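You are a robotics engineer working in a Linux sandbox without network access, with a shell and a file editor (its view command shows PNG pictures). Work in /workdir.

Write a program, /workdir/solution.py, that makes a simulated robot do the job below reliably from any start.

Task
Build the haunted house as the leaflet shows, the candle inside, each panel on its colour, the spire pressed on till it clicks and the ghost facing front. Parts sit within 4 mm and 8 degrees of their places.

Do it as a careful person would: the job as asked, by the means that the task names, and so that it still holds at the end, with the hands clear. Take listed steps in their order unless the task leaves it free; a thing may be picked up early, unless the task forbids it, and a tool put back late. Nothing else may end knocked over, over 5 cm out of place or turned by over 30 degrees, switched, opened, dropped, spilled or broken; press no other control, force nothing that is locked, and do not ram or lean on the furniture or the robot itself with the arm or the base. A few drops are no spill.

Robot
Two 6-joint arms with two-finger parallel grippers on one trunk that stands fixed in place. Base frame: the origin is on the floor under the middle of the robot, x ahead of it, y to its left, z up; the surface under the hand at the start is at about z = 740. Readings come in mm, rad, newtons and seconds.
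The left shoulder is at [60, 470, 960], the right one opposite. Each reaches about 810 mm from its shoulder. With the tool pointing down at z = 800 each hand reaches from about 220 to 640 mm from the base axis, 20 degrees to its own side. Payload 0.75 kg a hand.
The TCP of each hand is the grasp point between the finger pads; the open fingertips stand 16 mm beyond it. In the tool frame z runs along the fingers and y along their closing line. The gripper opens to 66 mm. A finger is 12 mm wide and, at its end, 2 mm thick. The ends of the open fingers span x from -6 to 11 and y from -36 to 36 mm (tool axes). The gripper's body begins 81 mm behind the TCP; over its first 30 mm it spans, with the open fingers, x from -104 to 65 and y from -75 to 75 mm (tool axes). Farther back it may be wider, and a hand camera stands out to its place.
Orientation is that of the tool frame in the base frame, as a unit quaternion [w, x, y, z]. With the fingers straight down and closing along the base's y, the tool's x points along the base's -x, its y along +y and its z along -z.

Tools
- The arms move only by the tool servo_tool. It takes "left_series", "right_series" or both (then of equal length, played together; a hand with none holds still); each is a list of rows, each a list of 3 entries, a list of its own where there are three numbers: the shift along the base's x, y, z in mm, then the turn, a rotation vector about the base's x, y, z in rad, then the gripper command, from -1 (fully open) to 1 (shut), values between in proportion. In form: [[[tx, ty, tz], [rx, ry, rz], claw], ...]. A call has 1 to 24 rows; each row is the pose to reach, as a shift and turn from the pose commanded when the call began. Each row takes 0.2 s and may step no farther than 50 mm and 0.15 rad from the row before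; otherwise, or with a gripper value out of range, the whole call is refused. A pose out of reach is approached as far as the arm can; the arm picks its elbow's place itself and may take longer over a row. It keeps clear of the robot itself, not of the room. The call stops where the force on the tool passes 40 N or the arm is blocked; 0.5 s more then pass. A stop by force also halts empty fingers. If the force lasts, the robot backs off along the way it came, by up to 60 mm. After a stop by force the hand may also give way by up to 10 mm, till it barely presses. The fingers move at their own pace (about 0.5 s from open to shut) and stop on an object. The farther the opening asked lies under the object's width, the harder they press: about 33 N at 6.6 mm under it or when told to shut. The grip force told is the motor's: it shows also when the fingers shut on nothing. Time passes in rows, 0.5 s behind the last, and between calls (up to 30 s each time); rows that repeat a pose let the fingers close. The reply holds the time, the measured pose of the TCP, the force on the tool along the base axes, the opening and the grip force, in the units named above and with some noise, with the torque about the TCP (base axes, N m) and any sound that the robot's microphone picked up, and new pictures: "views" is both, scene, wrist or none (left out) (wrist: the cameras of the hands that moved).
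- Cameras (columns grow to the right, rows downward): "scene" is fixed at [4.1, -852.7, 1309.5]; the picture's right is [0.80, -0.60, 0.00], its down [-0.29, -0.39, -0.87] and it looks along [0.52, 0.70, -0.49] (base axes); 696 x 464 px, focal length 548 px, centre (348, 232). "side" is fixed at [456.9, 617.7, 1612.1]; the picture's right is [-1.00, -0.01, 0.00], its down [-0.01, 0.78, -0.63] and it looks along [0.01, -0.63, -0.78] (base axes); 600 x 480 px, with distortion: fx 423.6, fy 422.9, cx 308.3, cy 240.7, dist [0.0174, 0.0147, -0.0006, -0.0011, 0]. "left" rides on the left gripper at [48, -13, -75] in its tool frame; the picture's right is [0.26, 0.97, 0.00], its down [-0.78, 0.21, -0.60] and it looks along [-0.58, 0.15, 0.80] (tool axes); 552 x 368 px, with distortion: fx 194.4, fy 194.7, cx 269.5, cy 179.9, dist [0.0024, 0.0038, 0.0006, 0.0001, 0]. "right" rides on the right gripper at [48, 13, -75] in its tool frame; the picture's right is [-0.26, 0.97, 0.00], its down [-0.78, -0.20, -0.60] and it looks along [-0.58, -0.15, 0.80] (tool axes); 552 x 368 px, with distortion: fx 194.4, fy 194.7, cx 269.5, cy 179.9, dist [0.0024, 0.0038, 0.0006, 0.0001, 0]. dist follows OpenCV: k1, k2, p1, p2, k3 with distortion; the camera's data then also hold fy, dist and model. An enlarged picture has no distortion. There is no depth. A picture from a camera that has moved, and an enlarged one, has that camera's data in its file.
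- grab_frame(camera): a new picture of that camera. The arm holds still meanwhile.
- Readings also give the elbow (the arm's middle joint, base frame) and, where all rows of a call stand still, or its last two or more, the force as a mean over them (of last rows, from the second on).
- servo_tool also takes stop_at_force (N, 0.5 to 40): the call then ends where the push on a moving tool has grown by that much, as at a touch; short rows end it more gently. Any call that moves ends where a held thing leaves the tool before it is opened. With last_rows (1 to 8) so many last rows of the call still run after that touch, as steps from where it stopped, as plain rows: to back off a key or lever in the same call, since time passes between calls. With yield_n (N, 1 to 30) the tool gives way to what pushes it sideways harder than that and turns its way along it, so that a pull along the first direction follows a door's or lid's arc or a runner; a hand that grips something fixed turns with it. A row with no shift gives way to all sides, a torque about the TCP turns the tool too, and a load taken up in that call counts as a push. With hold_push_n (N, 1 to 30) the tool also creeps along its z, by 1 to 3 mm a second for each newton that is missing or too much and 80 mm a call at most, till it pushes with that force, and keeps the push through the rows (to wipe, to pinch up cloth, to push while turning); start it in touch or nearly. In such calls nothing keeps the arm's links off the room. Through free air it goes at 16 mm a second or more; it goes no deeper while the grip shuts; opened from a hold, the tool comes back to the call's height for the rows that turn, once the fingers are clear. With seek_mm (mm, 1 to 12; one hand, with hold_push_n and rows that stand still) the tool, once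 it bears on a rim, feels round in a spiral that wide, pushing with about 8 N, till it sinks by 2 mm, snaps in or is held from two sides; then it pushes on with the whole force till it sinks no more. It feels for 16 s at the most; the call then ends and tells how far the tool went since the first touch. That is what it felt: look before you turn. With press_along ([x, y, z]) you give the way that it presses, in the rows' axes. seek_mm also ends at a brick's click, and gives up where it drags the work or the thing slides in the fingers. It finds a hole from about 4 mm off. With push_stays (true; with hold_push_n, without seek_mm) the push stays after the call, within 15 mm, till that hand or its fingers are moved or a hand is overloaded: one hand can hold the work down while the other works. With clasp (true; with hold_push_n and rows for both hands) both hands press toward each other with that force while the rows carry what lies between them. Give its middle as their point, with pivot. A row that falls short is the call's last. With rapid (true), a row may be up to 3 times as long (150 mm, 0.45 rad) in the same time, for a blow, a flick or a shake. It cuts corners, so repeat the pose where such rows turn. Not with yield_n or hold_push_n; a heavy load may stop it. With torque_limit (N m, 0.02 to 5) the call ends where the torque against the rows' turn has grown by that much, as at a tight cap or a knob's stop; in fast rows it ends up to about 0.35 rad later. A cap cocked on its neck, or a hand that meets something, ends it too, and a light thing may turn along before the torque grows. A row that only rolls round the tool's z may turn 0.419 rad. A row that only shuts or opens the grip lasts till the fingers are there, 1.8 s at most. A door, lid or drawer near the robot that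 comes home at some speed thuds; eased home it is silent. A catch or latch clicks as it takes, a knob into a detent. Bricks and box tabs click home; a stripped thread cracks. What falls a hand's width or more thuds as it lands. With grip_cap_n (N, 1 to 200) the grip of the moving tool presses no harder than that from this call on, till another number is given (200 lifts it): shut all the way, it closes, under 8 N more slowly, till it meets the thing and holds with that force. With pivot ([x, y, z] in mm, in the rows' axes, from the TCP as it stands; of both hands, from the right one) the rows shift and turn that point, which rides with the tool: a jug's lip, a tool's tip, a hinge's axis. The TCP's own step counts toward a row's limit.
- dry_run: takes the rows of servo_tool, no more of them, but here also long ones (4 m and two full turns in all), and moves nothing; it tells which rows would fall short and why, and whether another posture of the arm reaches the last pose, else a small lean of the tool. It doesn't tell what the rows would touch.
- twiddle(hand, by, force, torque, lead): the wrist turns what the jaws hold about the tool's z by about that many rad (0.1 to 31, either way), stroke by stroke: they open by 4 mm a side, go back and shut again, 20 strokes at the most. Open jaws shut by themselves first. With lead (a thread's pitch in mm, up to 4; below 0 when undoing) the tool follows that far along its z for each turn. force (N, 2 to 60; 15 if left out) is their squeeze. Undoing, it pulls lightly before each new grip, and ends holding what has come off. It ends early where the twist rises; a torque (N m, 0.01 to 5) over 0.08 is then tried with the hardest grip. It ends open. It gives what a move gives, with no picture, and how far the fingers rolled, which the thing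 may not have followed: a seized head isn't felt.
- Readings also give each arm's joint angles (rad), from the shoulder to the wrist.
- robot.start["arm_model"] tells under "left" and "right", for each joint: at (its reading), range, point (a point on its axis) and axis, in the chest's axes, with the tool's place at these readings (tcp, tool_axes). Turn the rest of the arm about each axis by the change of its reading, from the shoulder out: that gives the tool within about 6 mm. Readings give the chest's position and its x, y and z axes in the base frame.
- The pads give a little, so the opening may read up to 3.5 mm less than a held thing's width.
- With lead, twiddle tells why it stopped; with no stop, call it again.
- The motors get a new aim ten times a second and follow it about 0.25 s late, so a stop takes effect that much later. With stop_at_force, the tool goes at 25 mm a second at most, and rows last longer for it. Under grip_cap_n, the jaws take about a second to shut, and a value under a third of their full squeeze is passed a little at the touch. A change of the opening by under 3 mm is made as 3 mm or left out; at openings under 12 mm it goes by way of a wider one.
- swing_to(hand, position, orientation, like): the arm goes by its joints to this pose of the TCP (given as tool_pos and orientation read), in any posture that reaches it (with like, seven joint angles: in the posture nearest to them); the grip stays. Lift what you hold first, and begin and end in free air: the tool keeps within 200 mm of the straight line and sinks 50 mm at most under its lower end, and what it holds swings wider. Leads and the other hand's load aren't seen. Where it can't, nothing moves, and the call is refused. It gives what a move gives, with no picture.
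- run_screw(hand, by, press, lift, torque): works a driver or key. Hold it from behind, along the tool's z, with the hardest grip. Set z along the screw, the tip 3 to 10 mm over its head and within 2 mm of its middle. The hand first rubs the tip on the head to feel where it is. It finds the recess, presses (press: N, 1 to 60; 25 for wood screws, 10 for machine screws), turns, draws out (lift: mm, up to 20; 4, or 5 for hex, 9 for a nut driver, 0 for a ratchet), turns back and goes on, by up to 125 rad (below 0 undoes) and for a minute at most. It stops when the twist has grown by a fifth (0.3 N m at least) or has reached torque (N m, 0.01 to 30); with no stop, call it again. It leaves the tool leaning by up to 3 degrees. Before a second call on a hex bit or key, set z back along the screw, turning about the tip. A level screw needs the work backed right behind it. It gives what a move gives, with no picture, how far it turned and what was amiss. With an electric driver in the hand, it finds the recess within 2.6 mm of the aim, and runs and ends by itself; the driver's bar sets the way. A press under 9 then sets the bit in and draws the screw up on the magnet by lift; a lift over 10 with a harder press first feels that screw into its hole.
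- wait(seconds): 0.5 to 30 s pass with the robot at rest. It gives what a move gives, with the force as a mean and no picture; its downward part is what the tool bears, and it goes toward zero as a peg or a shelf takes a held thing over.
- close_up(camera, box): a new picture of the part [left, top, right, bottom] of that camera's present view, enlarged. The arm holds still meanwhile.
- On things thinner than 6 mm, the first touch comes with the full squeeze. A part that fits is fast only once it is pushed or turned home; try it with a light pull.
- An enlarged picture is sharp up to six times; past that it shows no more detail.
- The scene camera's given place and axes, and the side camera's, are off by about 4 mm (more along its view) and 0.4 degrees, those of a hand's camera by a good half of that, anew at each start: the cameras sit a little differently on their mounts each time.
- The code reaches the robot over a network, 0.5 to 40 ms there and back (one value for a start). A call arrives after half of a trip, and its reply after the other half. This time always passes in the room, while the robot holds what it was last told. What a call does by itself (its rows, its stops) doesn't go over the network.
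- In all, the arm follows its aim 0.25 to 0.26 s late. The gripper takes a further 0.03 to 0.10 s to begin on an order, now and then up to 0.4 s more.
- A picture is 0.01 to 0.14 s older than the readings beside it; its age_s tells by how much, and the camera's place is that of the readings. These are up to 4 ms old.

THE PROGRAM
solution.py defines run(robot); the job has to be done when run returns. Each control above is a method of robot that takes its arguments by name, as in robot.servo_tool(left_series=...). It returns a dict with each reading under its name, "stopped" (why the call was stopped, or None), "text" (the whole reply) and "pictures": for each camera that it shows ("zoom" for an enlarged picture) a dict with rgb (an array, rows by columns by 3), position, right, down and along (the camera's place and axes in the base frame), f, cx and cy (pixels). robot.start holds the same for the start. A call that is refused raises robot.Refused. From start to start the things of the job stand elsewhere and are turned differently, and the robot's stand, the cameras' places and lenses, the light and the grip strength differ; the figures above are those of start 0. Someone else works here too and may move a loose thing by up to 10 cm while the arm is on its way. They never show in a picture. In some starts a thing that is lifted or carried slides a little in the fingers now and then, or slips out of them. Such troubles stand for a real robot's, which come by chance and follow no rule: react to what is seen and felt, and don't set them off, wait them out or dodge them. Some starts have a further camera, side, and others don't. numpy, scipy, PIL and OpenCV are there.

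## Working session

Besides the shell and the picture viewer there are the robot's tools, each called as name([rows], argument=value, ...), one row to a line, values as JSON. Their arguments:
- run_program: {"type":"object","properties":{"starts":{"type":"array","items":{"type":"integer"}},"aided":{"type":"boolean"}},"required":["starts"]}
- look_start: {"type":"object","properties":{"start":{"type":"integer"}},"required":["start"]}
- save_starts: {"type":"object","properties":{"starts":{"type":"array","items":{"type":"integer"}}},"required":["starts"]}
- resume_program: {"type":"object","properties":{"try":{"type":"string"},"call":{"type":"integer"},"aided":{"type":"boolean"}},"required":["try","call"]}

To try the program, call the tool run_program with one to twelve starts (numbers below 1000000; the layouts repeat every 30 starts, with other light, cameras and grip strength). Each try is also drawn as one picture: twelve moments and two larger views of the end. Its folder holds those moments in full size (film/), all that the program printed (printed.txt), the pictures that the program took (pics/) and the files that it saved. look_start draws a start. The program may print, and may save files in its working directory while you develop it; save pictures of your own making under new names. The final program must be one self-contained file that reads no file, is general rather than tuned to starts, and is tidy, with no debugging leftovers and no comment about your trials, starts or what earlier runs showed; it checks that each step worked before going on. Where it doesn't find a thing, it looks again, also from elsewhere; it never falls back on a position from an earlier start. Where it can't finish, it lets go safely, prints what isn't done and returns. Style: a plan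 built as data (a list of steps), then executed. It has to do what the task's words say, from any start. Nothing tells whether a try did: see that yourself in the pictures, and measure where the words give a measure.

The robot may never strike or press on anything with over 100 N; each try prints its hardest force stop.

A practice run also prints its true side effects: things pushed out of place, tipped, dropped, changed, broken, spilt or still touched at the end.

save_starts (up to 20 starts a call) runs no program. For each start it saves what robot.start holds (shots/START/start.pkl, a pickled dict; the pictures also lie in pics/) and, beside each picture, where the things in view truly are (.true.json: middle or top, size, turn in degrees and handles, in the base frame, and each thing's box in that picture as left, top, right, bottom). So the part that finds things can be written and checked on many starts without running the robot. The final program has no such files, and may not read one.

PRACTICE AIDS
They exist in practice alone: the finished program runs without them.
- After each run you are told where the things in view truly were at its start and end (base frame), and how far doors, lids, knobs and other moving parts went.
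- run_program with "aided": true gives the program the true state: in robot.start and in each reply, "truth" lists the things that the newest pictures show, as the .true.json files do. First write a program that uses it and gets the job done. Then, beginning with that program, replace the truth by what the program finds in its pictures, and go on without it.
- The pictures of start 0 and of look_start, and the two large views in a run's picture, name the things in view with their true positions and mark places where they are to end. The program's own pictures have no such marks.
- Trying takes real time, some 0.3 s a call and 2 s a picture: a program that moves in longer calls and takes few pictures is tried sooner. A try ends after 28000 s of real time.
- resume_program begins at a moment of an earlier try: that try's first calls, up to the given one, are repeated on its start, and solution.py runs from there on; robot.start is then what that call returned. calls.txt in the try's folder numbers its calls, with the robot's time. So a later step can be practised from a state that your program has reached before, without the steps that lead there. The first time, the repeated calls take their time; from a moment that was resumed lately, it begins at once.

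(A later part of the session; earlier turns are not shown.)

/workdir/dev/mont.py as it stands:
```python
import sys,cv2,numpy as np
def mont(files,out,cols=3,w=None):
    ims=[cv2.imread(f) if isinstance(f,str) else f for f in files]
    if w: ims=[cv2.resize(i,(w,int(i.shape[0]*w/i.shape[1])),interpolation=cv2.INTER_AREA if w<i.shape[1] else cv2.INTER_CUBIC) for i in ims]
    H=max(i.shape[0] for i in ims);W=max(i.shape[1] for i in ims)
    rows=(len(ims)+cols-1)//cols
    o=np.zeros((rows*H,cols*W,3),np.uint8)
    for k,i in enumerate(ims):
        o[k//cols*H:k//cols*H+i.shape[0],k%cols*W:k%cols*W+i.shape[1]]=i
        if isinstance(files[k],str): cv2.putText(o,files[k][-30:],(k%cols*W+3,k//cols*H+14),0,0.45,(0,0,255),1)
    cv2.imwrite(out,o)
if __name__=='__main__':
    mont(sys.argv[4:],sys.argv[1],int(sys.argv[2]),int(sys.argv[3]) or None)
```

View /workdir/v/a.png

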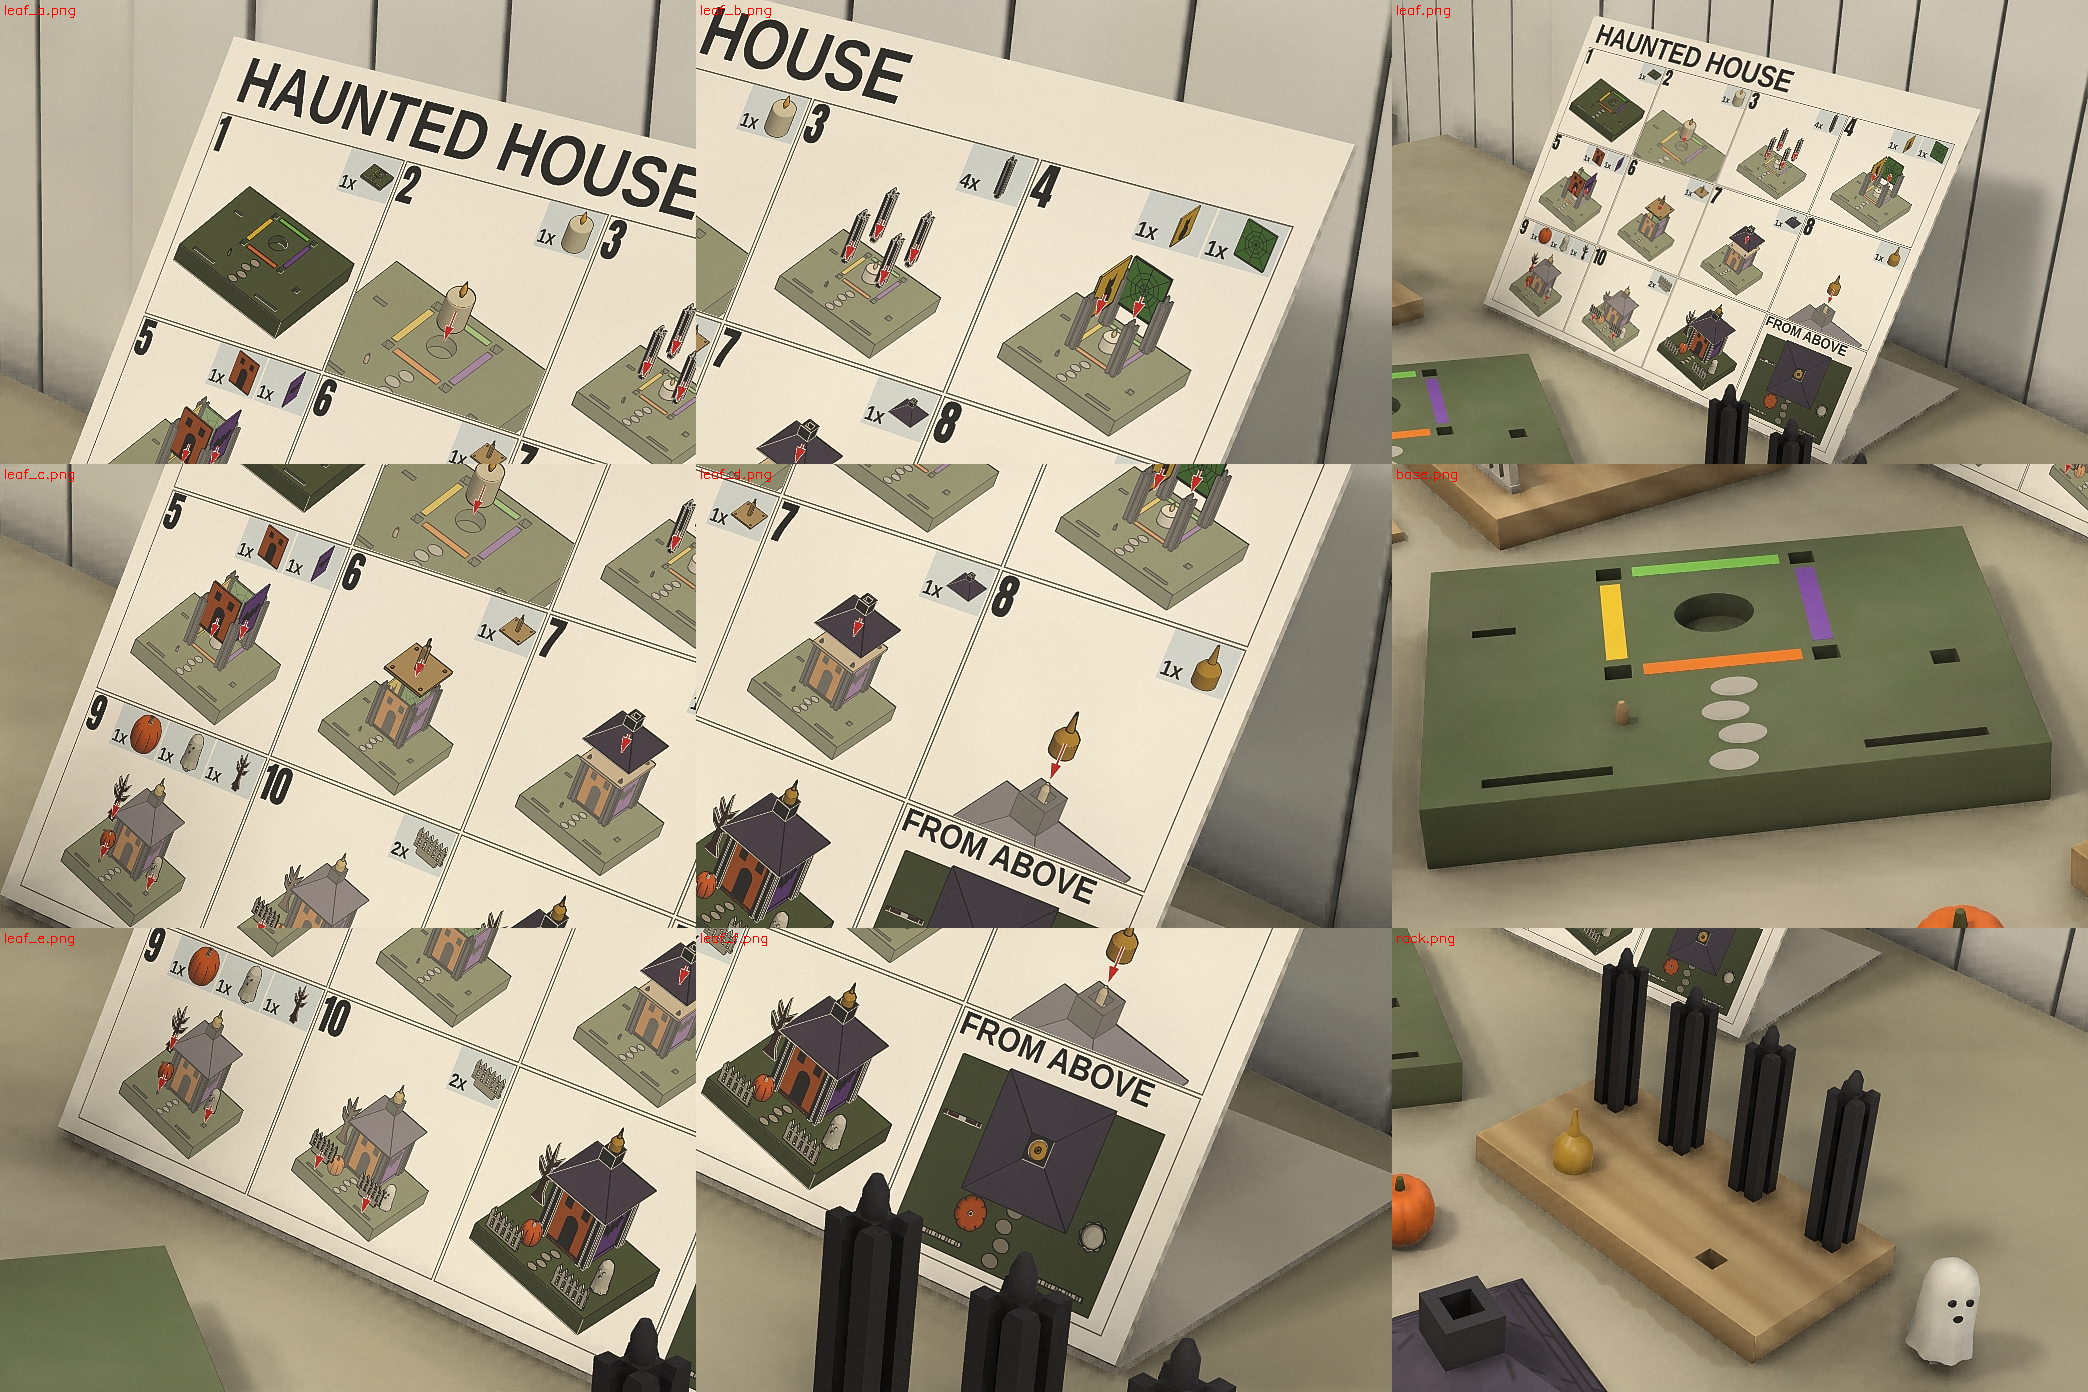

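View /workdir/v/b.png

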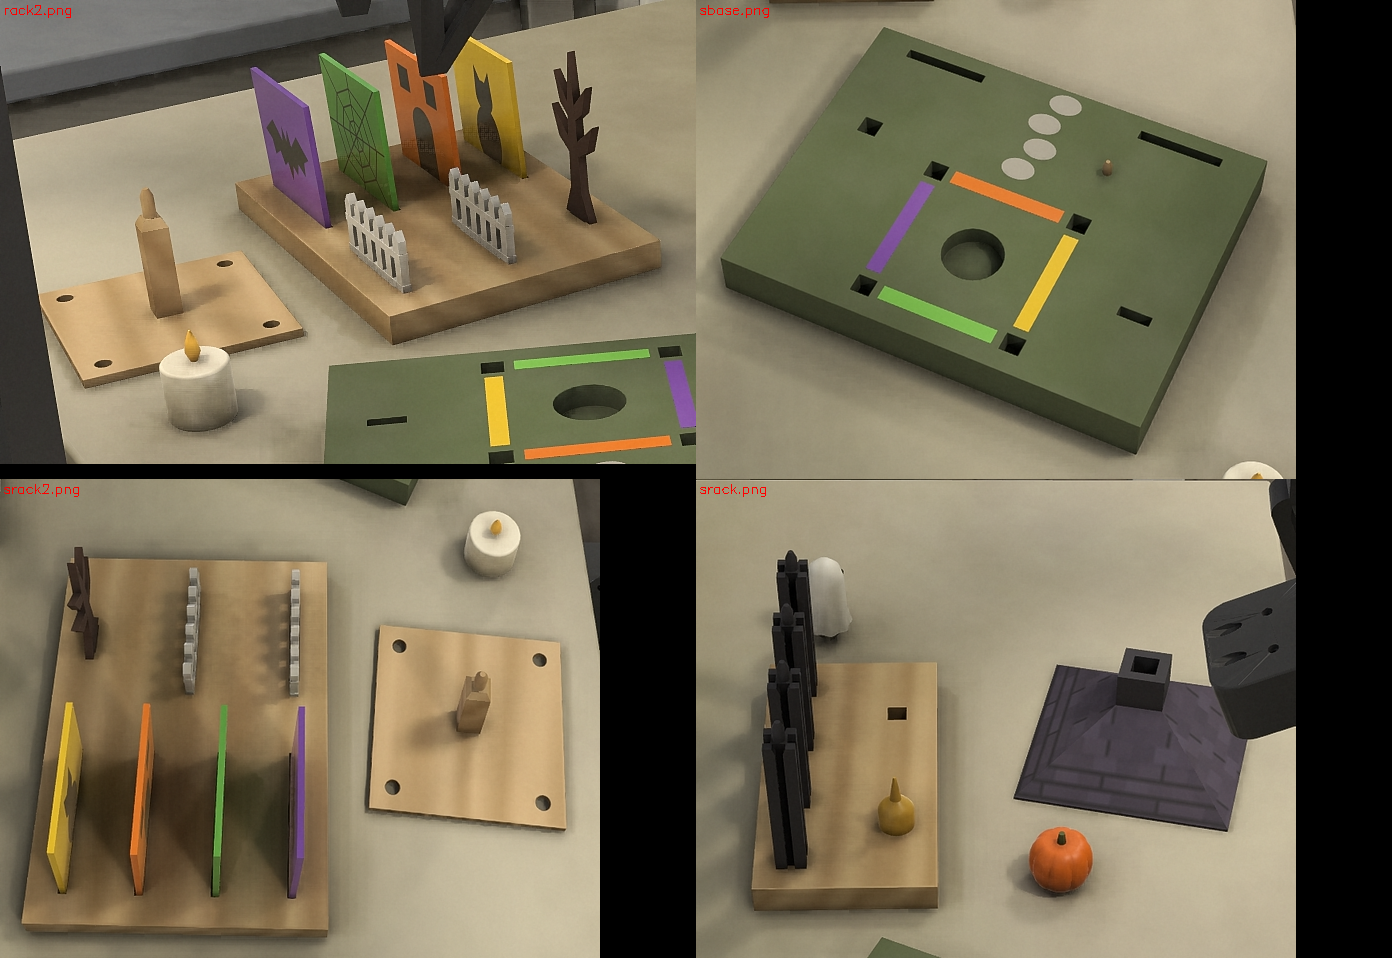

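```bash
cd /workdir
cat > dev/xl.py <<'E'
"""experiment helpers"""
import numpy as np, cv2, pickle
from scipy.spatial.transform import Rotation as Rot
def quat(q): return Rot.from_quat([q[1],q[2],q[3],q[0]]).as_matrix()
def rv(v): return Rot.from_rotvec(v).as_matrix()
def down(yaw=0,pitch=0,roll=0):
    return rv([0,0,np.radians(yaw)])@rv([0,np.radians(pitch),0])@rv([np.radians(roll),0,0])@np.diag([-1.,1,-1])
class X:
    def __init__(s,robot):
        s.r=robot; s.st=dict(robot.start); s.claw={'left':-1,'right':-1}; s.log=[]
    def upd(s,r):
        s.st.update(r); return r
    def pose(s,h): return np.array(s.st[h+'_tool_pos']),quat(s.st[h+'_orientation'])
    def rel(s,h,d,w=(0,0,0),claw=None,step=35,hold=0,**kw):
        if claw is not None: s.claw[h]=claw
        d=np.array(d,float);w=np.array(w,float)
        n=max(1,int(np.ceil(max(np.linalg.norm(d)/step,np.linalg.norm(w)/0.13))))
        k=int(np.ceil((n+hold)/24))
        for _ in range(k):
            m=int(np.ceil(n/k))
            rows=[[(d/k*(i+1)/m).tolist(),(w/k*(i+1)/m).tolist(),s.claw[h]] for i in range(m)]
            rows+=[rows[-1]]*min(hold,24-m)
            r=s.upd(s.r.servo_tool(**{h+'_series':rows},**kw))
        return r
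    def go(s,h,p,R,**kw):
        p0,R0=s.pose(h)
        return s.rel(h,np.array(p)-p0,Rot.from_matrix(R@R0.T).as_rotvec(),**kw)
    def shot(s,cam,box=None,name=None):
        if box is None: r=s.r.grab_frame(camera=cam); p=r['pictures'][cam]
        else: r=s.r.close_up(camera=cam,box=[int(b) for b in box]); p=r['pictures']['zoom']
        s.log.append(dict(name=name,cam=cam,box=box,pic=p,st={k:v for k,v in s.st.items() if k not in('pictures','text')},truth=r.get('truth')))
        if name: cv2.imwrite(name+'.png',p['rgb'][:,:,::-1])
        return p
    def save(s): pickle.dump(s.log,open('log.pkl','wb'))
def proj(p,X):
    d=np.atleast_2d(X)-p['position']
    z=d@p['along']
    return np.stack([p['cx']+p['f']*(d@p['right'])/z,p['cy']+p['f']*(d@p['down'])/z],-1)
E
cat > solution.py <<'E'
import sys,time; sys.path.insert(0,'/workdir/dev')
from xl import *
np.set_printoptions(precision=2,suppress=True,linewidth=150)
def run(robot):
    x=X(robot)
    h='right'
    x.go('left',[300,400,1050],down(0))
    for i,(p,yaw,pitch) in enumerate([([430,-40,950],0,0),([430,-40,950],0,25),([445,-40,880],0,0),([445,-40,900],60,0),([445,-40,900],-60,0),([445,-40,900],120,0),([445,-40,900],160,0),([360,-40,900],0,0)]):
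        t=time.time()
        r=x.go(h,p,down(yaw,pitch)); a=x.pose(h)[0]
        r=x.go(h,p,down(yaw,pitch)); 
        print(i,p,a-p,x.pose(h)[0]-p,np.degrees(Rot.from_matrix(x.pose(h)[1]@down(yaw,pitch).T).as_rotvec()),r['right_joint angles'],r['right_ft_force'],r['stopped'],r['time_s'],time.time()-t)
        t=time.time()
        x.shot(h,name=f'w{i}')
        t1=time.time()
        x.shot(h,[132,0,408,184],name=f'z{i}')
        print(t1-t,time.time()-t1)
    print(r['text'])
    x.go(h,[445,-40,900],down(0))
    for ax in range(3):
        for st in (0.5,1,2):
            o=[]
            for sg in [1]*6+[-1]*6:
                p0=x.pose(h)[0]; d=np.zeros(3); d[ax]=sg*st
                x.rel(h,d); o.append((x.pose(h)[0]-p0))
            print(ax,st,np.array(o).T)
    x.save()
E
```

```text
(no output)
```

run_program(starts=[0])

```text
start 0: the program ran to its end; ended at 108 s after 143 calls; force stops 0; side effects: none; picture: runs/005_start0/film.png
truly, at the start (base frame, mm): haunted house base middle [445.0, -40.0, 761.0], turned -25.0 degrees; battery candle middle [304.0, 161.0, 767.0], turned -84.0 degrees; corner post middle [587.0, -282.0, 810.0], turned -89.0 degrees; corner post middle [588.0, -340.0, 810.0], turned -89.0 degrees; corner post middle [590.0, -398.0, 810.0], turned -89.0 degrees; corner post middle [591.0, -456.0, 810.0], turned -89.0 degrees; door panel middle [546.0, 362.0, 795.0], turned -91.0 degrees; bat panel middle [450.0, 364.0, 795.0], turned -91.0 degrees; cat panel middle [594.0, 362.0, 795.0], turned -91.0 degrees; web panel middle [498.0, 363.0, 795.0], turned -91.0 degrees; ceiling plate middle [331.0, 291.0, 784.0], turned -96.0 degrees; house roof middle [353.0, -418.0, 775.0], turned 167.0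 degrees; bare tree middle [595.0, 238.0, 811.0], turned -91.0 degrees; little ghost middle [579.0, -542.0, 773.0], turned -34.0 degrees; picket fence middle [451.0, 240.0, 773.0], turned -91.0 degrees; picket fence middle [523.0, 239.0, 773.0], turned -91.0 degrees
truly, at the end (base frame, mm): haunted house base middle [445.0, -40.0, 761.0], turned -25.0 degrees; battery candle middle [304.0, 161.0, 767.0], turned -84.0 degrees; corner post middle [587.0, -282.0, 810.0], turned -89.0 degrees; corner post middle [588.0, -340.0, 810.0], turned -89.0 degrees; corner post middle [590.0, -398.0, 810.0], turned -89.0 degrees; corner post middle [591.0, -456.0, 810.0], turned -89.0 degrees; door panel middle [546.0, 362.0, 795.0], turned -91.0 degrees; bat panel middle [450.0, 364.0, 795.0], turned -91.0 degrees; cat panel middle [594.0, 362.0, 795.0], turned -91.0 degrees; web panel middle [498.0, 363.0, 795.0], turned -91.0 degrees; ceiling plate middle [331.0, 291.0, 784.0], turned -96.0 degrees; house roof middle [353.0, -418.0, 775.0], turned 167.0 degrees; bare tree middle [595.0, 238.0, 811.0], turned -91.0 degrees; little ghost middle [579.0, -542.0, 773.0], turned -34.0 degrees; picket fence middle [451.0, 240.0, 773.0], turned -91.0 degrees; picket fence middle [523.0, 239.0, 773.0], turned -91.0 degrees
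-0.005, -0.001, 1.0, -0.005]
left_ft_force: [1.4, -0.7, 0.3]
left_wrist_torque: [0.03, 0.02, -0.01]
left_opening: 66.1
left_grip_force: 0.0
left_joint angles: [0.272, -0.354, 0.0, 1.953, 0.012, 1.552, 0.272]
left_elbow: [14.0, 483.0, 1262.0]
right_tool_pos: [360.8, -39.2, 900.5]
right_orientation: [-0.005, -0.001, 1.0, -0.001]
right_ft_force: [3.4, 5.0, -0.3]
right_wrist_torque: [-0.05, 0.09, -0.02]
right_opening: 66.1
right_grip_force: 0.1
right_joint angles: [0.958, 0.668, 0.0, 1.1, 0.009, 1.382, 0.955]
right_elbow: [194.0, -280.0, 1159.0]
right joints allow a turn about the tool's z of: [2.094, -4.014]
chest position: [-0.0, 0.0, 960.1]
chest axes: [[1.0, 0.0, 0.0], [0.0, 1.0, 0.0], [0.0, 0.0, 1.0]]
0 0.5 [[ 0.5  1.1  0.   0.6  0.2  0.1  0.1  0.1 -0.4  0.   0.   0. ]
 [ 0.4  0.   0.  -0.6  0.2  0.   0.   0.  -0.4 -0.1  0.  -0.2]
 [ 0.4  0.  -0.1  0.  -0.6  0.   0.1  0.  -1.  -0.2 -0.2 -0.5]]
0 1 [[-0.1  0.1  1.1  0.5  1.1  0.1  0.1 -0.2 -0.2 -1.  -0.5 -1. ]
 [ 0.   0.1  1.1 -0.4 -0.1  0.1  0.  -0.3 -0.2 -0.7 -0.6 -0.9]
 [-0.2 -0.1  2.1 -0.1 -0.1  0.   0.1 -0.4 -0.5 -2.4 -2.9 -3.4]]
0 2 [[ 0.   1.7  1.8  1.6  2.   1.6 -0.6 -1.1 -1.9 -1.5 -2.7 -1.9]
 [ 0.2  1.8  1.  -0.1 -0.1  0.4 -0.5 -1.5 -0.1 -1.5 -0.4 -0.5]
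 [ 0.   6.2  3.9  0.2 -0.4 -0.4 -1.  -4.7 -5.1 -7.  -2.9  1. ]]
1 0.5 [[-0.5  0.4 -0.2  0.  -0.4 -0.1  0.  -0.1  0.  -0.1  0.  -0.6]
 [ 0.5  1.4  1.1  0.1  0.4  0.9  0.2 -0.1  0.   0.   0.  -1.3]
 [ 0.1  3.   1.7  0.3  0.2  2.6  0.3  0.1  0.   0.1  0.  -2.7]]
1 1 [[ 0.   0.   0.9  0.7  0.   0.8  0.  -0.3 -1.7 -0.7 -0.9 -0.4]
 [ 0.1  0.6  1.   1.9  0.1  1.8  0.2 -0.2 -1.6 -1.3 -0.9 -1.4]
 [ 0.   0.4  2.6  4.6  0.2  6.1  0.2 -0.3 -5.8 -4.1 -1.8 -4.2]]
1 2 [[  0.3   1.7   0.8   0.1   0.2  -0.4  -0.2  -1.9  -1.1   0.4   0.5  -0.1]
 [  0.3   1.8   2.3   2.4   2.    2.3  -0.2  -2.9  -2.2  -1.8  -1.6  -2.4]
 [  0.4   6.8   6.1   3.4  -0.1  -0.1  -0.2 -10.6  -7.9  -2.8   0.8  -0.2]]
2 0.5 [[ 0.2  0.3 -0.1  0.1 -0.4  0.   0.1  0.3  0.3  0.   0.2  0.1]
 [-0.1 -0.3  0.   0.  -0.1  0.  -0.2 -0.3 -0.1 -0.1  0.1  0.3]
 [ 0.2  0.2  0.2  0.3  0.4  0.4  0.2  0.3  0.4  0.2  0.2  0.1]]
2 1 [[ 0.   0.  -0.2  0.1 -0.1  0.   0.4  0.   0.1  0.3 -0.3  0.1]
 [-0.1  0.1  0.   0.  -0.1  0.1  0.4  0.   0.1  0.3 -0.3  0. ]
 [ 0.2  0.2  0.2  2.4  0.4  1.8  1.5  0.3  0.1  0.1 -2.1  0.1]]
2 2 [[ 0.1 -0.1 -0.5  0.2  0.5 -0.3 -0.2  0.9 -0.1  0.2 -0.2 -0.1]
 [ 0.1  0.  -0.4 -0.4  0.4 -0.4 -0.1  0.7 -0.1  0.1  0.  -0.1]
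 [ 0.1  0.2  0.2  2.6  3.5  0.4  0.1  0.2 -2.  -1.2 -2.2 -3.1]]
```

```bash
cd /workdir; head -20 runs/005_start0/printed.txt; cd runs/005_start0; python3 ../../dev/mont.py ../../v/a.png 4 0 w0.png z0.png w1.png z1.png w2.png z2.png w3.png z3.png w5.png z5.png w7.png z7.png; head -30 calls.txt | cut -c1-200
```

```text
0 [430, -40, 950] [-1.4  0.4 -1.6] [-0.3  0.3 -0.4] [-0.11 -0.11 -0.23] [0.862, 0.894, 0.0, 0.517, -0.002, 1.731, 0.864] [-4.9, -4.5, -1.4] None 5.3 1.2965271472930908
0.8550424575805664 0.4837815761566162
1 [430, -40, 950] [-0.4 -1.3 -5.3] [-0.8 -2.4 -0.9] [  0.11 -20.3   -0.02] [0.836, 1.021, 0.0, 0.271, 0.066, 1.902, 0.855] [-0.7, -0.6, 0.7] None 7.0 1.0791447162628174
0.5183875560760498 0.3887355327606201
2 [445, -40, 880] [-2.1 -4.5 -9.3] [ 0.5 -1.4 -7.9] [-0.23  0.46  0.11] [0.838, 0.949, 0.0, 0.67, 0.003, 1.532, 0.834] [-0.8, -1.1, -1.2] None 8.9 0.8980712890625
0.4897747039794922 0.3980443477630615
3 [445, -40, 900] [ 1.1  4.8 15.5] [  0.5  -1.1 -10.2] [-0.66  0.68  0.16] [0.838, 0.962, 0.0, 0.586, 0.002, 1.611, -0.213] [-1.6, -1.4, -0.7] None 12.4 1.7765147686004639
0.6455874443054199 0.46608901023864746
4 [445, -40, 900] [ 0.6  1.6 11.4] [ -2.1  -1.1 -16.3] [-1.18  0.94 -0.16] [0.841, 0.963, 0.0, 0.606, 0.0, 1.6, 1.89] [5.8, 6.6, 0.1] None 17.3 3.2913665771484375
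0.5449490547180176 0.41653990745544434
5 [445, -40, 900] [ 1.8 -1.4  6.2] [ 2.3 -1.6  6. ] [ -1.86   1.39 113.12] [0.846, 0.977, 0.0, 0.503, -0.03, 1.677, 3.056] [-5.0, -4.4, -0.5] None 21.5 2.3074586391448975
0.7323687076568604 0.5186178684234619
6 [445, -40, 900] [ 2.8 -1.9  6.4] [ 3.8 -2.5  6. ] [-1.48  0.76 72.82] [0.84, 0.979, 0.0, 0.499, -0.023, 1.679, 3.058] [-6.3, -6.2, -1.4] None 23.0 1.347909688949585
0.49576640129089355 0.4138834476470947
7 [360, -40, 900] [  0.9  -3.9 -14.7] [0.8 0.8 0.5] [-0.11  0.57  0.11] [0.958, 0.668, 0.0, 1.1, 0.009, 1.382, 0.955] [3.4, 5.0, -0.3] None 28.0 2.76688814163208
0.8674798011779785 0.5003170967102051
time_s: 28.0
left_tool_pos: [300.4, 400.4, 1053.8]
left_orientation: [-0.005, -0.001, 1.0, -0.005]
left_ft_force: [1.4, -0.7, 0.3]
1 2.5 s servo_tool
2 4.6 s servo_tool
3 5.3 s servo_tool
4 5.3 s grab_frame
5 5.3 s close_up
6 6.3 s servo_tool
7 7.0 s servo_tool
8 7.0 s grab_frame
9 7.0 s close_up
10 8.2 s servo_tool
11 8.9 s servo_tool
12 8.9 s grab_frame
13 8.9 s close_up
14 11.5 s servo_tool
15 12.4 s servo_tool
16 12.4 s grab_frame
17 12.4 s close_up
18 16.6 s servo_tool
19 17.3 s servo_tool
20 17.3 s grab_frame
21 17.3 s close_up
22 20.1 s servo_tool
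23 20.8 s servo_tool
24 21.5 s servo_tool
25 21.5 s grab_frame
26 21.6 s close_up
27 22.3 s servo_tool
28 23.0 s servo_tool
29 23.0 s grab_frame
30 23.1 s close_up
```

View /workdir/v/a.png

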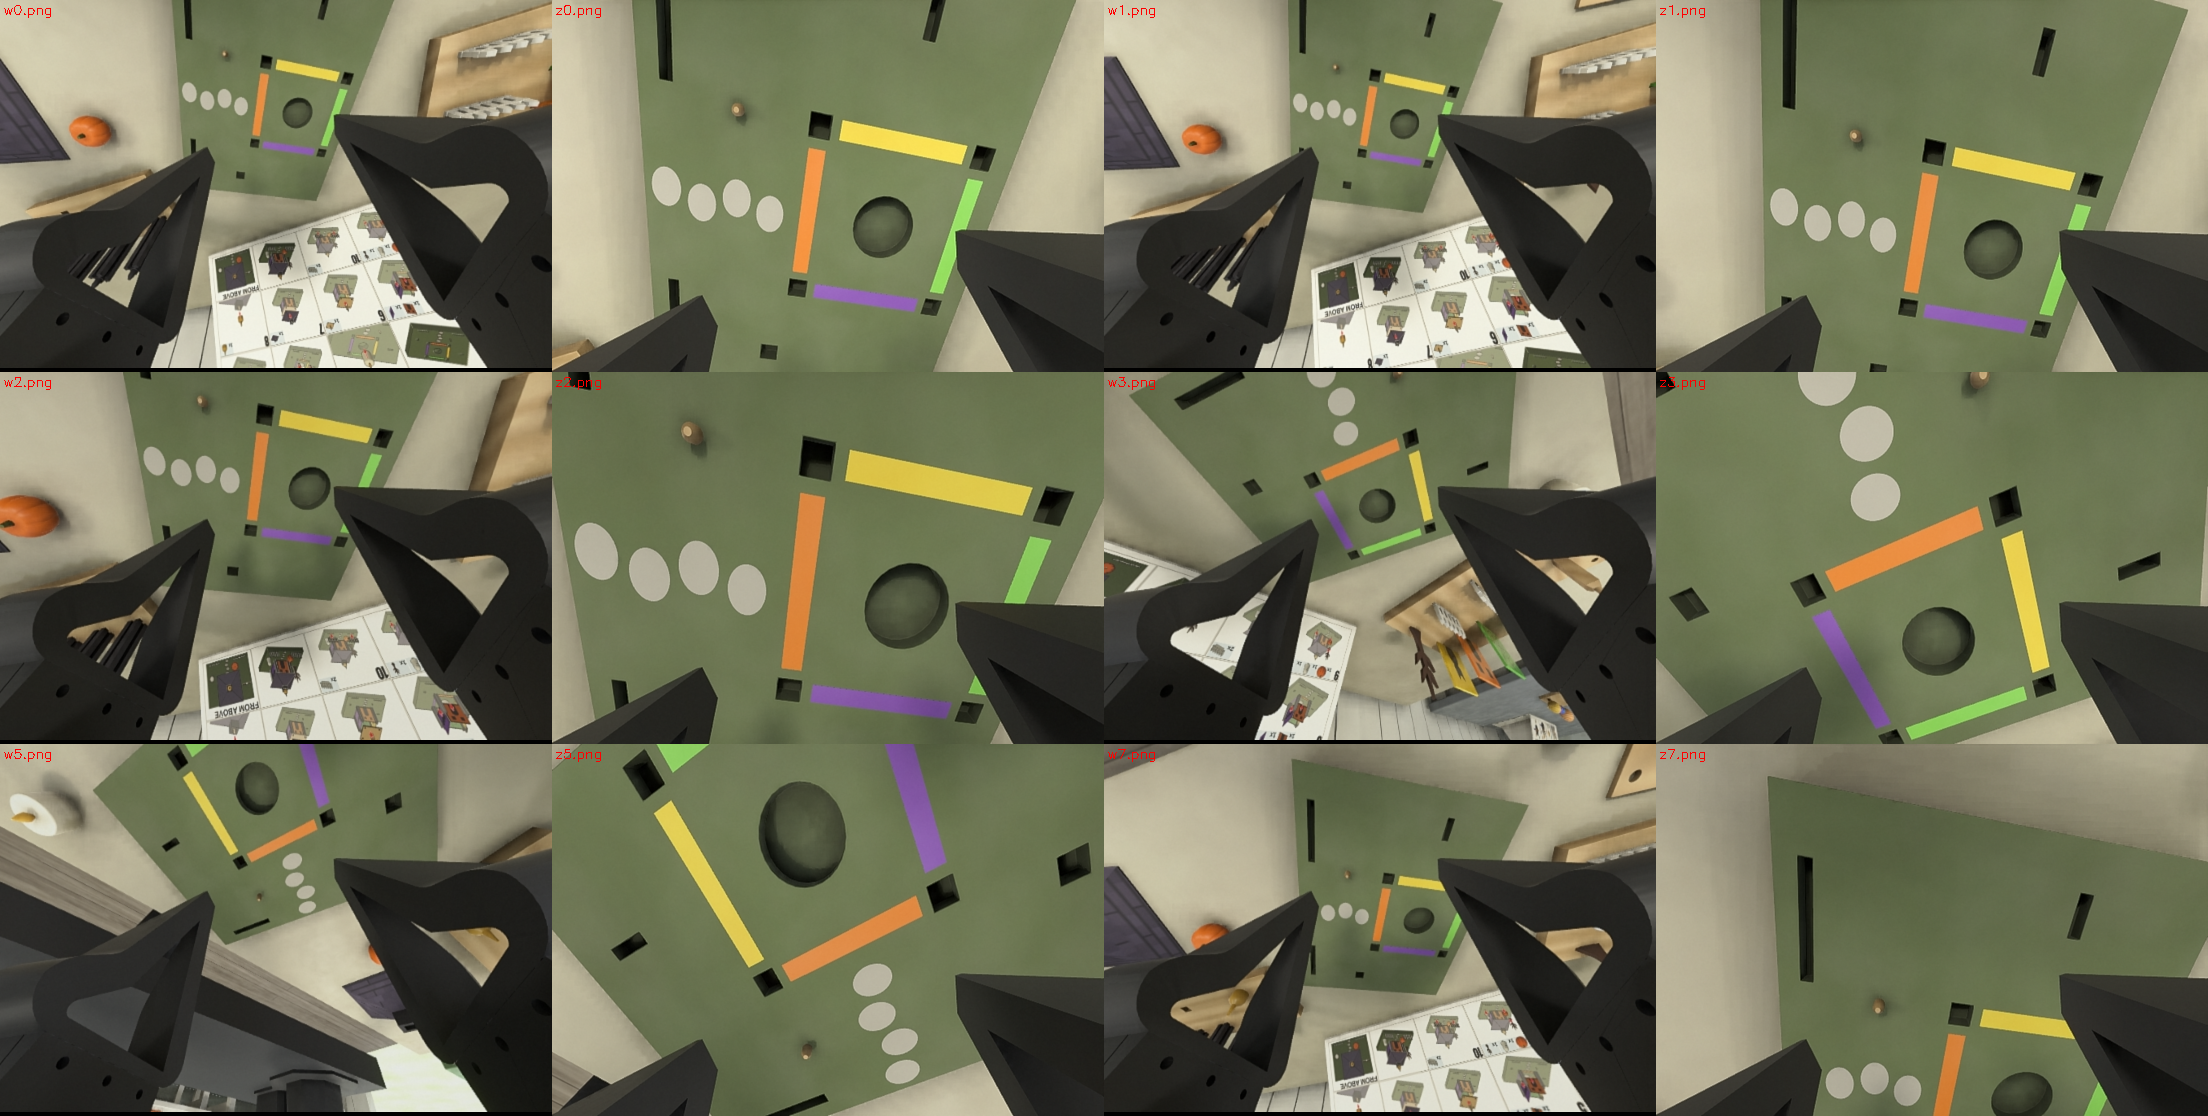

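```bash
cd /workdir; cat > dev/t1.py <<'E'
import cv2,numpy as np
im=cv2.imread('runs/004_start0/sbase.png')
# corners in picture
src=np.float32([[187,28],[571,161],[442,427],[25,259]])
# front right, front left, back left, back right in base coords
W=[(140,-110),(-140,-110),(-140,110),(140,110)]
s=5
dst=np.float32([((x+150)*s,(120-y)*s) for x,y in W])
H=cv2.getPerspectiveTransform(src,dst)
o=cv2.warpPerspective(im,H,(300*s,240*s),flags=cv2.INTER_CUBIC)
for x in range(-150,151,10):
    cv2.line(o,((x+150)*s,0),((x+150)*s,12),(0,0,255),1); 
    if x%50==0: cv2.line(o,((x+150)*s,0),((x+150)*s,1200),(0,0,255),1);cv2.putText(o,str(x),((x+150)*s,25),0,0.5,(0,0,255))
for y in range(-120,121,10):
    if y%50==0: cv2.line(o,(0,(120-y)*s),(1500,(120-y)*s),(0,0,255),1);cv2.putText(o,str(y),(0,(120-y)*s),0,0.5,(0,0,255))
cv2.imwrite('v/a.png',o)
E
python3 dev/t1.py
```

```text
(no output)
```

View /workdir/v/a.png

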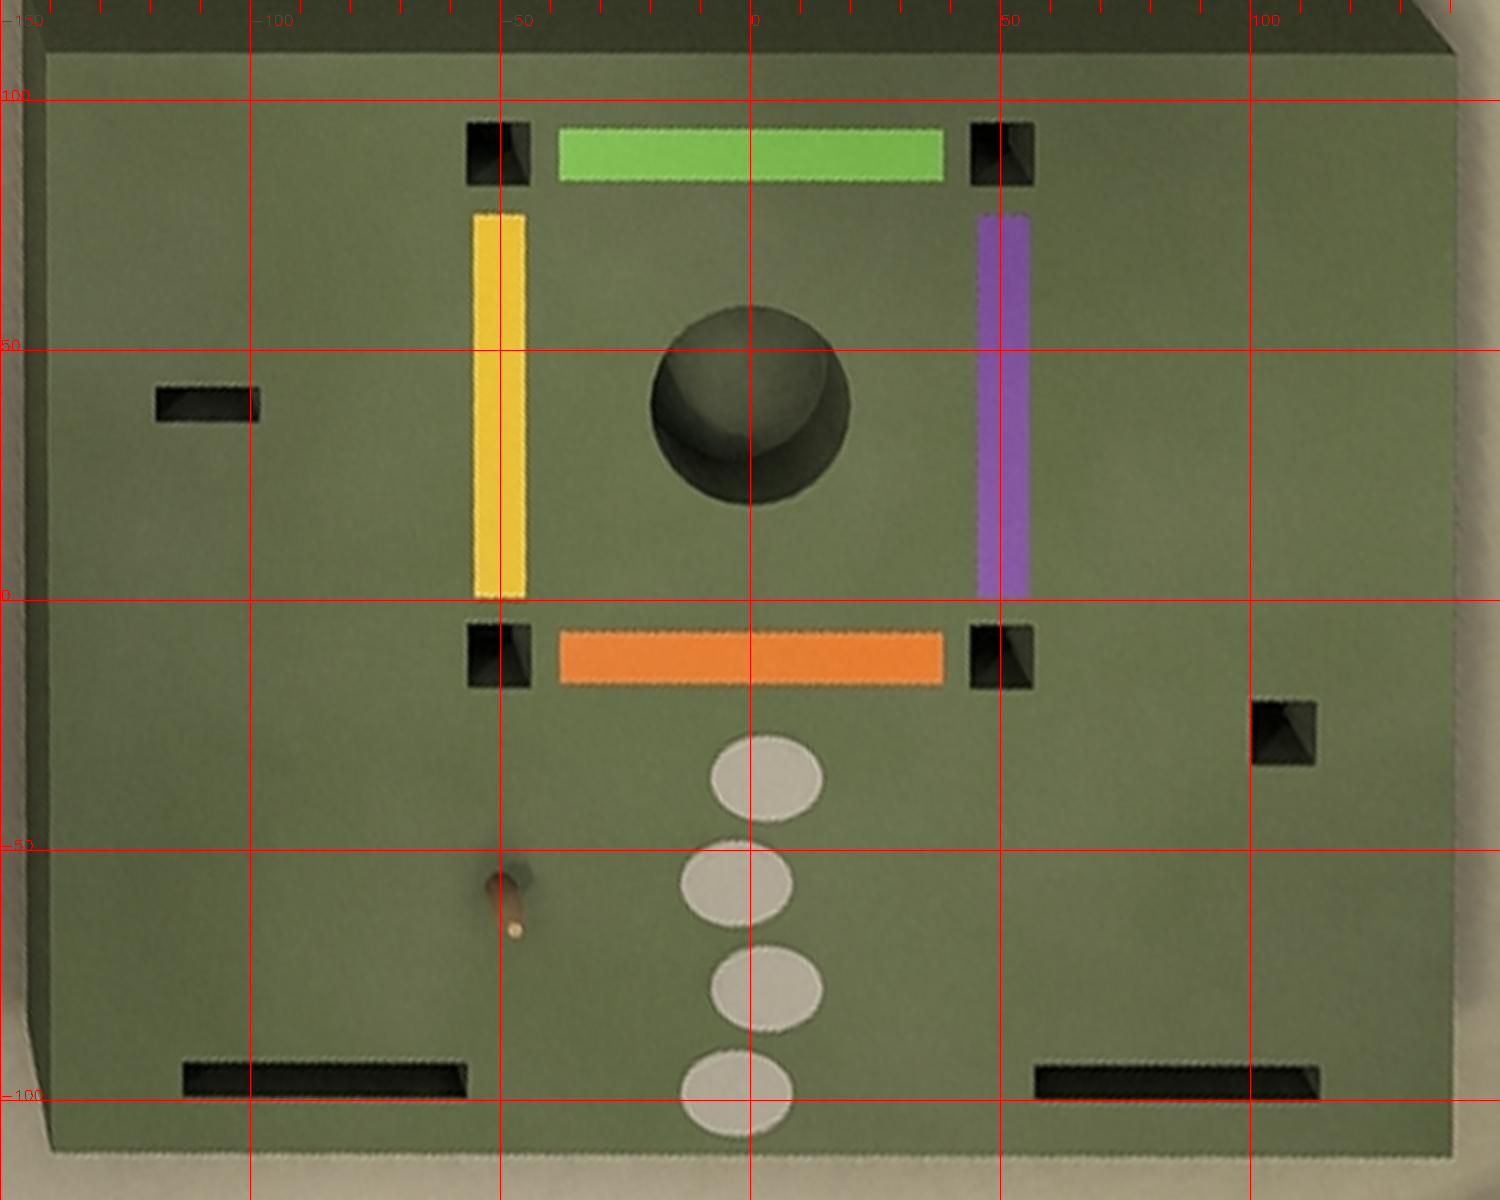

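```bash
cd /workdir; cat >> dev/xl.py <<'E'

def Rz(a): c,s=np.cos(a),np.sin(a); return np.array([[c,-s,0],[s,c,0],[0,0,1.]])
def Ry(a): c,s=np.cos(a),np.sin(a); return np.array([[c,0,s],[0,1,0],[-s,0,c]])
def Rx(a): c,s=np.cos(a),np.sin(a); return np.array([[1,0,0],[0,c,-s],[0,s,c]])
SG={'left':-1,'right':1}
SH={'left':np.array([60,470,960.]),'right':np.array([60,-470,960.])}
L1=np.hypot(60,300);A1=np.arctan2(60,300);L2=300.;L3=199.7
def fk(h,q):
    s=SG[h];A=Rz(s*q[0])
    e=SH[h]+A@Ry(q[1])@np.array([60,0,300.])
    B=A@Ry(q[1]+q[2]); w=e+B[:,2]*L2
    R=B@Rz(s*q[3])@Ry(q[4])@Rz(s*q[5])
    return w+R[:,2]*L3,R
def ik(h,p,R,like=None):
    s=SG[h];w=p-R[:,2]*L3-SH[h]
    hd=np.arctan2(w[1],w[0]);r=np.hypot(w[0],w[1]);d=np.hypot(r,w[2])
    c=(d*d-L1*L1-L2*L2)/(2*L1*L2)
    if abs(c)>1: return None
    b=np.arccos(c);a=np.arctan2(r,w[2])-np.arctan2(L2*np.sin(b),L1+L2*c)
    q1=a-A1;q2=b+A1
    M=(Rz(hd)@Ry(q1+q2)).T@R
    sol=[]
    for f in (1,-1):
        q4=f*np.arccos(np.clip(M[2,2],-1,1));q3=np.arctan2(f*M[1,2],f*M[0,2]);q5=np.arctan2(f*M[2,1],-f*M[2,0])
        sol.append(np.array([s*hd,q1,q2,s*q3,q4,s*q5]))
    if like is None: return sol[0]
    return min(sol,key=lambda q:np.abs(q-like).sum())
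def q6(a): a=np.array(a); return a[[0,1,3,4,5,6]]
def toquat(R): q=Rot.from_matrix(R).as_quat(); return [q[3],q[0],q[1],q[2]]
E
cat > solution.py <<'E'
import sys,time; sys.path.insert(0,'/workdir/dev')
from xl import *
np.set_printoptions(precision=3,suppress=True,linewidth=150)
def run(robot):
    x=X(robot); rng=np.random.default_rng(0); D=[]
    for h,other,park in (('right','left',[300,400,1050]),('left','right',[300,-400,1050])):
      x.go(other,park,down(0))
      s=SG[h]
      for k,(p,R) in enumerate([([445,-40*s,900],down(45*s,-40)),([400,-400*s,900],down(0,0)),([480,0,920],down(10*s,-50))]):
        r=x.upd(robot.swing_to(hand=h,position=p,orientation=toquat(R)))
        pc,Rc=np.array(p,float),R
        q0=ik(h,pc,Rc,q6(r[h+'_joint angles']))
        print(h,q0,q6(r[h+'_joint angles']),x.pose(h)[0],fk(h,q6(r[h+'_joint angles']))[0],r['time_s'],r['stopped'])
        for i in range(48):
            t=(i+1)/16*2
            tri=(t+0.5)%2-1; tri=1-2*abs(tri)   
            amp=0.04 if i<32 else 0.04
            q=q0+amp*tri*np.array([1,1,-1,1,1,1])*(1 if i<32 else np.array([-1,1,1,-1,1,1]))
            p1,R1=fk(h,q)
            r=x.rel(h,p1-pc,Rot.from_matrix(R1@Rc.T).as_rotvec())
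            pc,Rc=p1,R1
            D.append((h,k,q,q6(r[h+'_joint angles']),x.pose(h),r[h+'_ft_force'],r[h+'_wrist_torque'],r['time_s']))
            if i%16==3:
                r=x.upd(robot.wait(seconds=2))
                D.append((h,k,q,q6(r[h+'_joint angles']),x.pose(h),r[h+'_ft_force'],r[h+'_wrist_torque'],r['time_s']))
    pickle.dump(D,open('D.pkl','wb'))
E
```

```text
(no output)
```

run_program(starts=[0])

```text
start 0: the program ran to its end; ended at 274 s after 314 calls; force stops 0; side effects: none; picture: runs/006_start0/film.png
truly, at the start (base frame, mm): haunted house base middle [445.0, -40.0, 761.0], turned -25.0 degrees; battery candle middle [304.0, 161.0, 767.0], turned -84.0 degrees; corner post middle [587.0, -282.0, 810.0], turned -89.0 degrees; corner post middle [588.0, -340.0, 810.0], turned -89.0 degrees; corner post middle [590.0, -398.0, 810.0], turned -89.0 degrees; corner post middle [591.0, -456.0, 810.0], turned -89.0 degrees; door panel middle [546.0, 362.0, 795.0], turned -91.0 degrees; bat panel middle [450.0, 364.0, 795.0], turned -91.0 degrees; cat panel middle [594.0, 362.0, 795.0], turned -91.0 degrees; web panel middle [498.0, 363.0, 795.0], turned -91.0 degrees; ceiling plate middle [331.0, 291.0, 784.0], turned -96.0 degrees; house roof middle [353.0, -418.0, 775.0], turned 167.0 degrees; bare tree middle [595.0, 238.0, 811.0], turned -91.0 degrees; little ghost middle [579.0, -542.0, 773.0], turned -34.0 degrees; picket fence middle [451.0, 240.0, 773.0], turned -91.0 degrees; picket fence middle [523.0, 239.0, 773.0], turned -91.0 degrees
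truly, at the end (base frame, mm): haunted house base middle [445.0, -40.0, 761.0], turned -25.0 degrees; battery candle middle [304.0, 161.0, 767.0], turned -84.0 degrees; corner post middle [587.0, -282.0, 810.0], turned -89.0 degrees; corner post middle [588.0, -340.0, 810.0], turned -89.0 degrees; corner post middle [590.0, -398.0, 810.0], turned -89.0 degrees; corner post middle [591.0, -456.0, 810.0], turned -89.0 degrees; door panel middle [546.0, 362.0, 795.0], turned -91.0 degrees; bat panel middle [450.0, 364.0, 795.0], turned -91.0 degrees; cat panel middle [594.0, 362.0, 795.0], turned -91.0 degrees; web panel middle [498.0, 363.0, 795.0], turned -91.0 degrees; ceiling plate middle [331.0, 291.0, 784.0], turned -96.0 degrees; house roof middle [353.0, -418.0, 775.0], turned 167.0 degrees; bare tree middle [595.0, 238.0, 811.0], turned -91.0 degrees; little ghost middle [579.0, -542.0, 773.0], turned -34.0 degrees; picket fence middle [451.0, 240.0, 773.0], turned -91.0 degrees; picket fence middle [523.0, 239.0, 773.0], turned -91.0 degrees
right [ 0.856  0.465  1.622 -0.13   0.36   0.176] [ 0.859  0.471  1.618 -0.131  0.374  0.18 ] [443.1 -40.3 896.5] [443.374 -40.179 896.597] 4.7 None
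right [0.203 0.098 2.008 0.    1.036 0.203] [0.206 0.131 2.004 0.    1.028 0.199] [ 399.7 -399.1  889.3] [ 400.548 -398.838  889.515] 49.8 None
right [ 1.025  0.692  1.234 -0.933  0.799  1.387] [ 1.023  0.702  1.243 -0.918  0.808  1.37 ] [478.5  -5.4 909.4] [478.279  -4.583 908.604] 94.2 None
left [ 0.856  0.465  1.622 -0.13   0.36   0.176] [ 0.853  0.473  1.632 -0.127  0.374  0.176] [442.3  45.6 890.4] [442.805  45.645 890.044] 142.4 None
left [ 0.203  0.098  2.008 -0.     1.036  0.203] [ 0.209  0.129  2.005 -0.007  1.028  0.202] [399.8 399.  889.5] [400.368 399.032 889.965] 186.9 None
left [ 1.025  0.692  1.234 -0.933  0.799  1.387] [ 1.023  0.702  1.246 -0.922  0.806  1.381] [477.9   4.9 908.9] [478.271   4.845 907.955] 231.2 None
```

```bash
cd /workdir; python3 -c "import matplotlib" ; cat > dev/plot.py <<'E'
import cv2,numpy as np
COL=[(0,0,255),(255,0,0),(0,160,0),(0,160,255),(200,0,200),(120,120,0)]
def plot(series,title='',w=340,h=220,ylim=None):
    im=np.full((h,w,3),255,np.uint8)
    S=[(np.arange(len(s)),np.array(s)) if np.ndim(s[0])==0 else (np.array(s[0]),np.array(s[1])) for s in series]
    x0=min(s[0].min() for s in S);x1=max(s[0].max() for s in S);y0=min(s[1].min() for s in S);y1=max(s[1].max() for s in S)
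    if ylim: y0,y1=ylim
    f=lambda x,y:(int(5+(x-x0)/(x1-x0+1e-12)*(w-10)),int(h-8-(y-y0)/(y1-y0+1e-12)*(h-26)))
    cv2.line(im,f(x0,0),f(x1,0),(180,180,180))
    for k,(x,y) in enumerate(S):
        P=[f(a,b) for a,b in zip(x,y)]
        for a,b in zip(P,P[1:]): cv2.line(im,a,b,COL[k%6],1,cv2.LINE_AA)
        for a in P: cv2.circle(im,a,2,COL[k%6],-1)
    cv2.putText(im,f'{title} [{y0:.3g},{y1:.3g}]',(3,12),0,0.4,(0,0,0))
    cv2.rectangle(im,(0,0),(w-1,h-1),(0,0,0))
    return im
E
cat > dev/t2.py <<'E'
import sys;sys.path.insert(0,'dev')
from xl import *;from plot import *;from mont import mont
D=pickle.load(open('runs/006_start0/D.pkl','rb'));ims=[]
for h in('right','left'):
  for k in range(3):
    d=[e for e in D if e[0]==h and e[1]==k]
    qc=np.array([e[2] for e in d]);qm=np.array([e[3] for e in d])
    m=qc.mean(0)
    for j in range(6): ims.append(plot([(qc[:,j]-m[j])*1e3,(qm[:,j]-m[j])*1e3,(qm[:,j]-qc[:,j])*1e3],f'{h}{k} j{j}',ylim=(-50,60)))
mont(ims,'v/a.png',6)
E
python3 dev/t2.py
```

```text
Traceback (most recent call last):
  File "<string>", line 1, in <module>
    import matplotlib
ModuleNotFoundError: No module named 'matplotlib'
```

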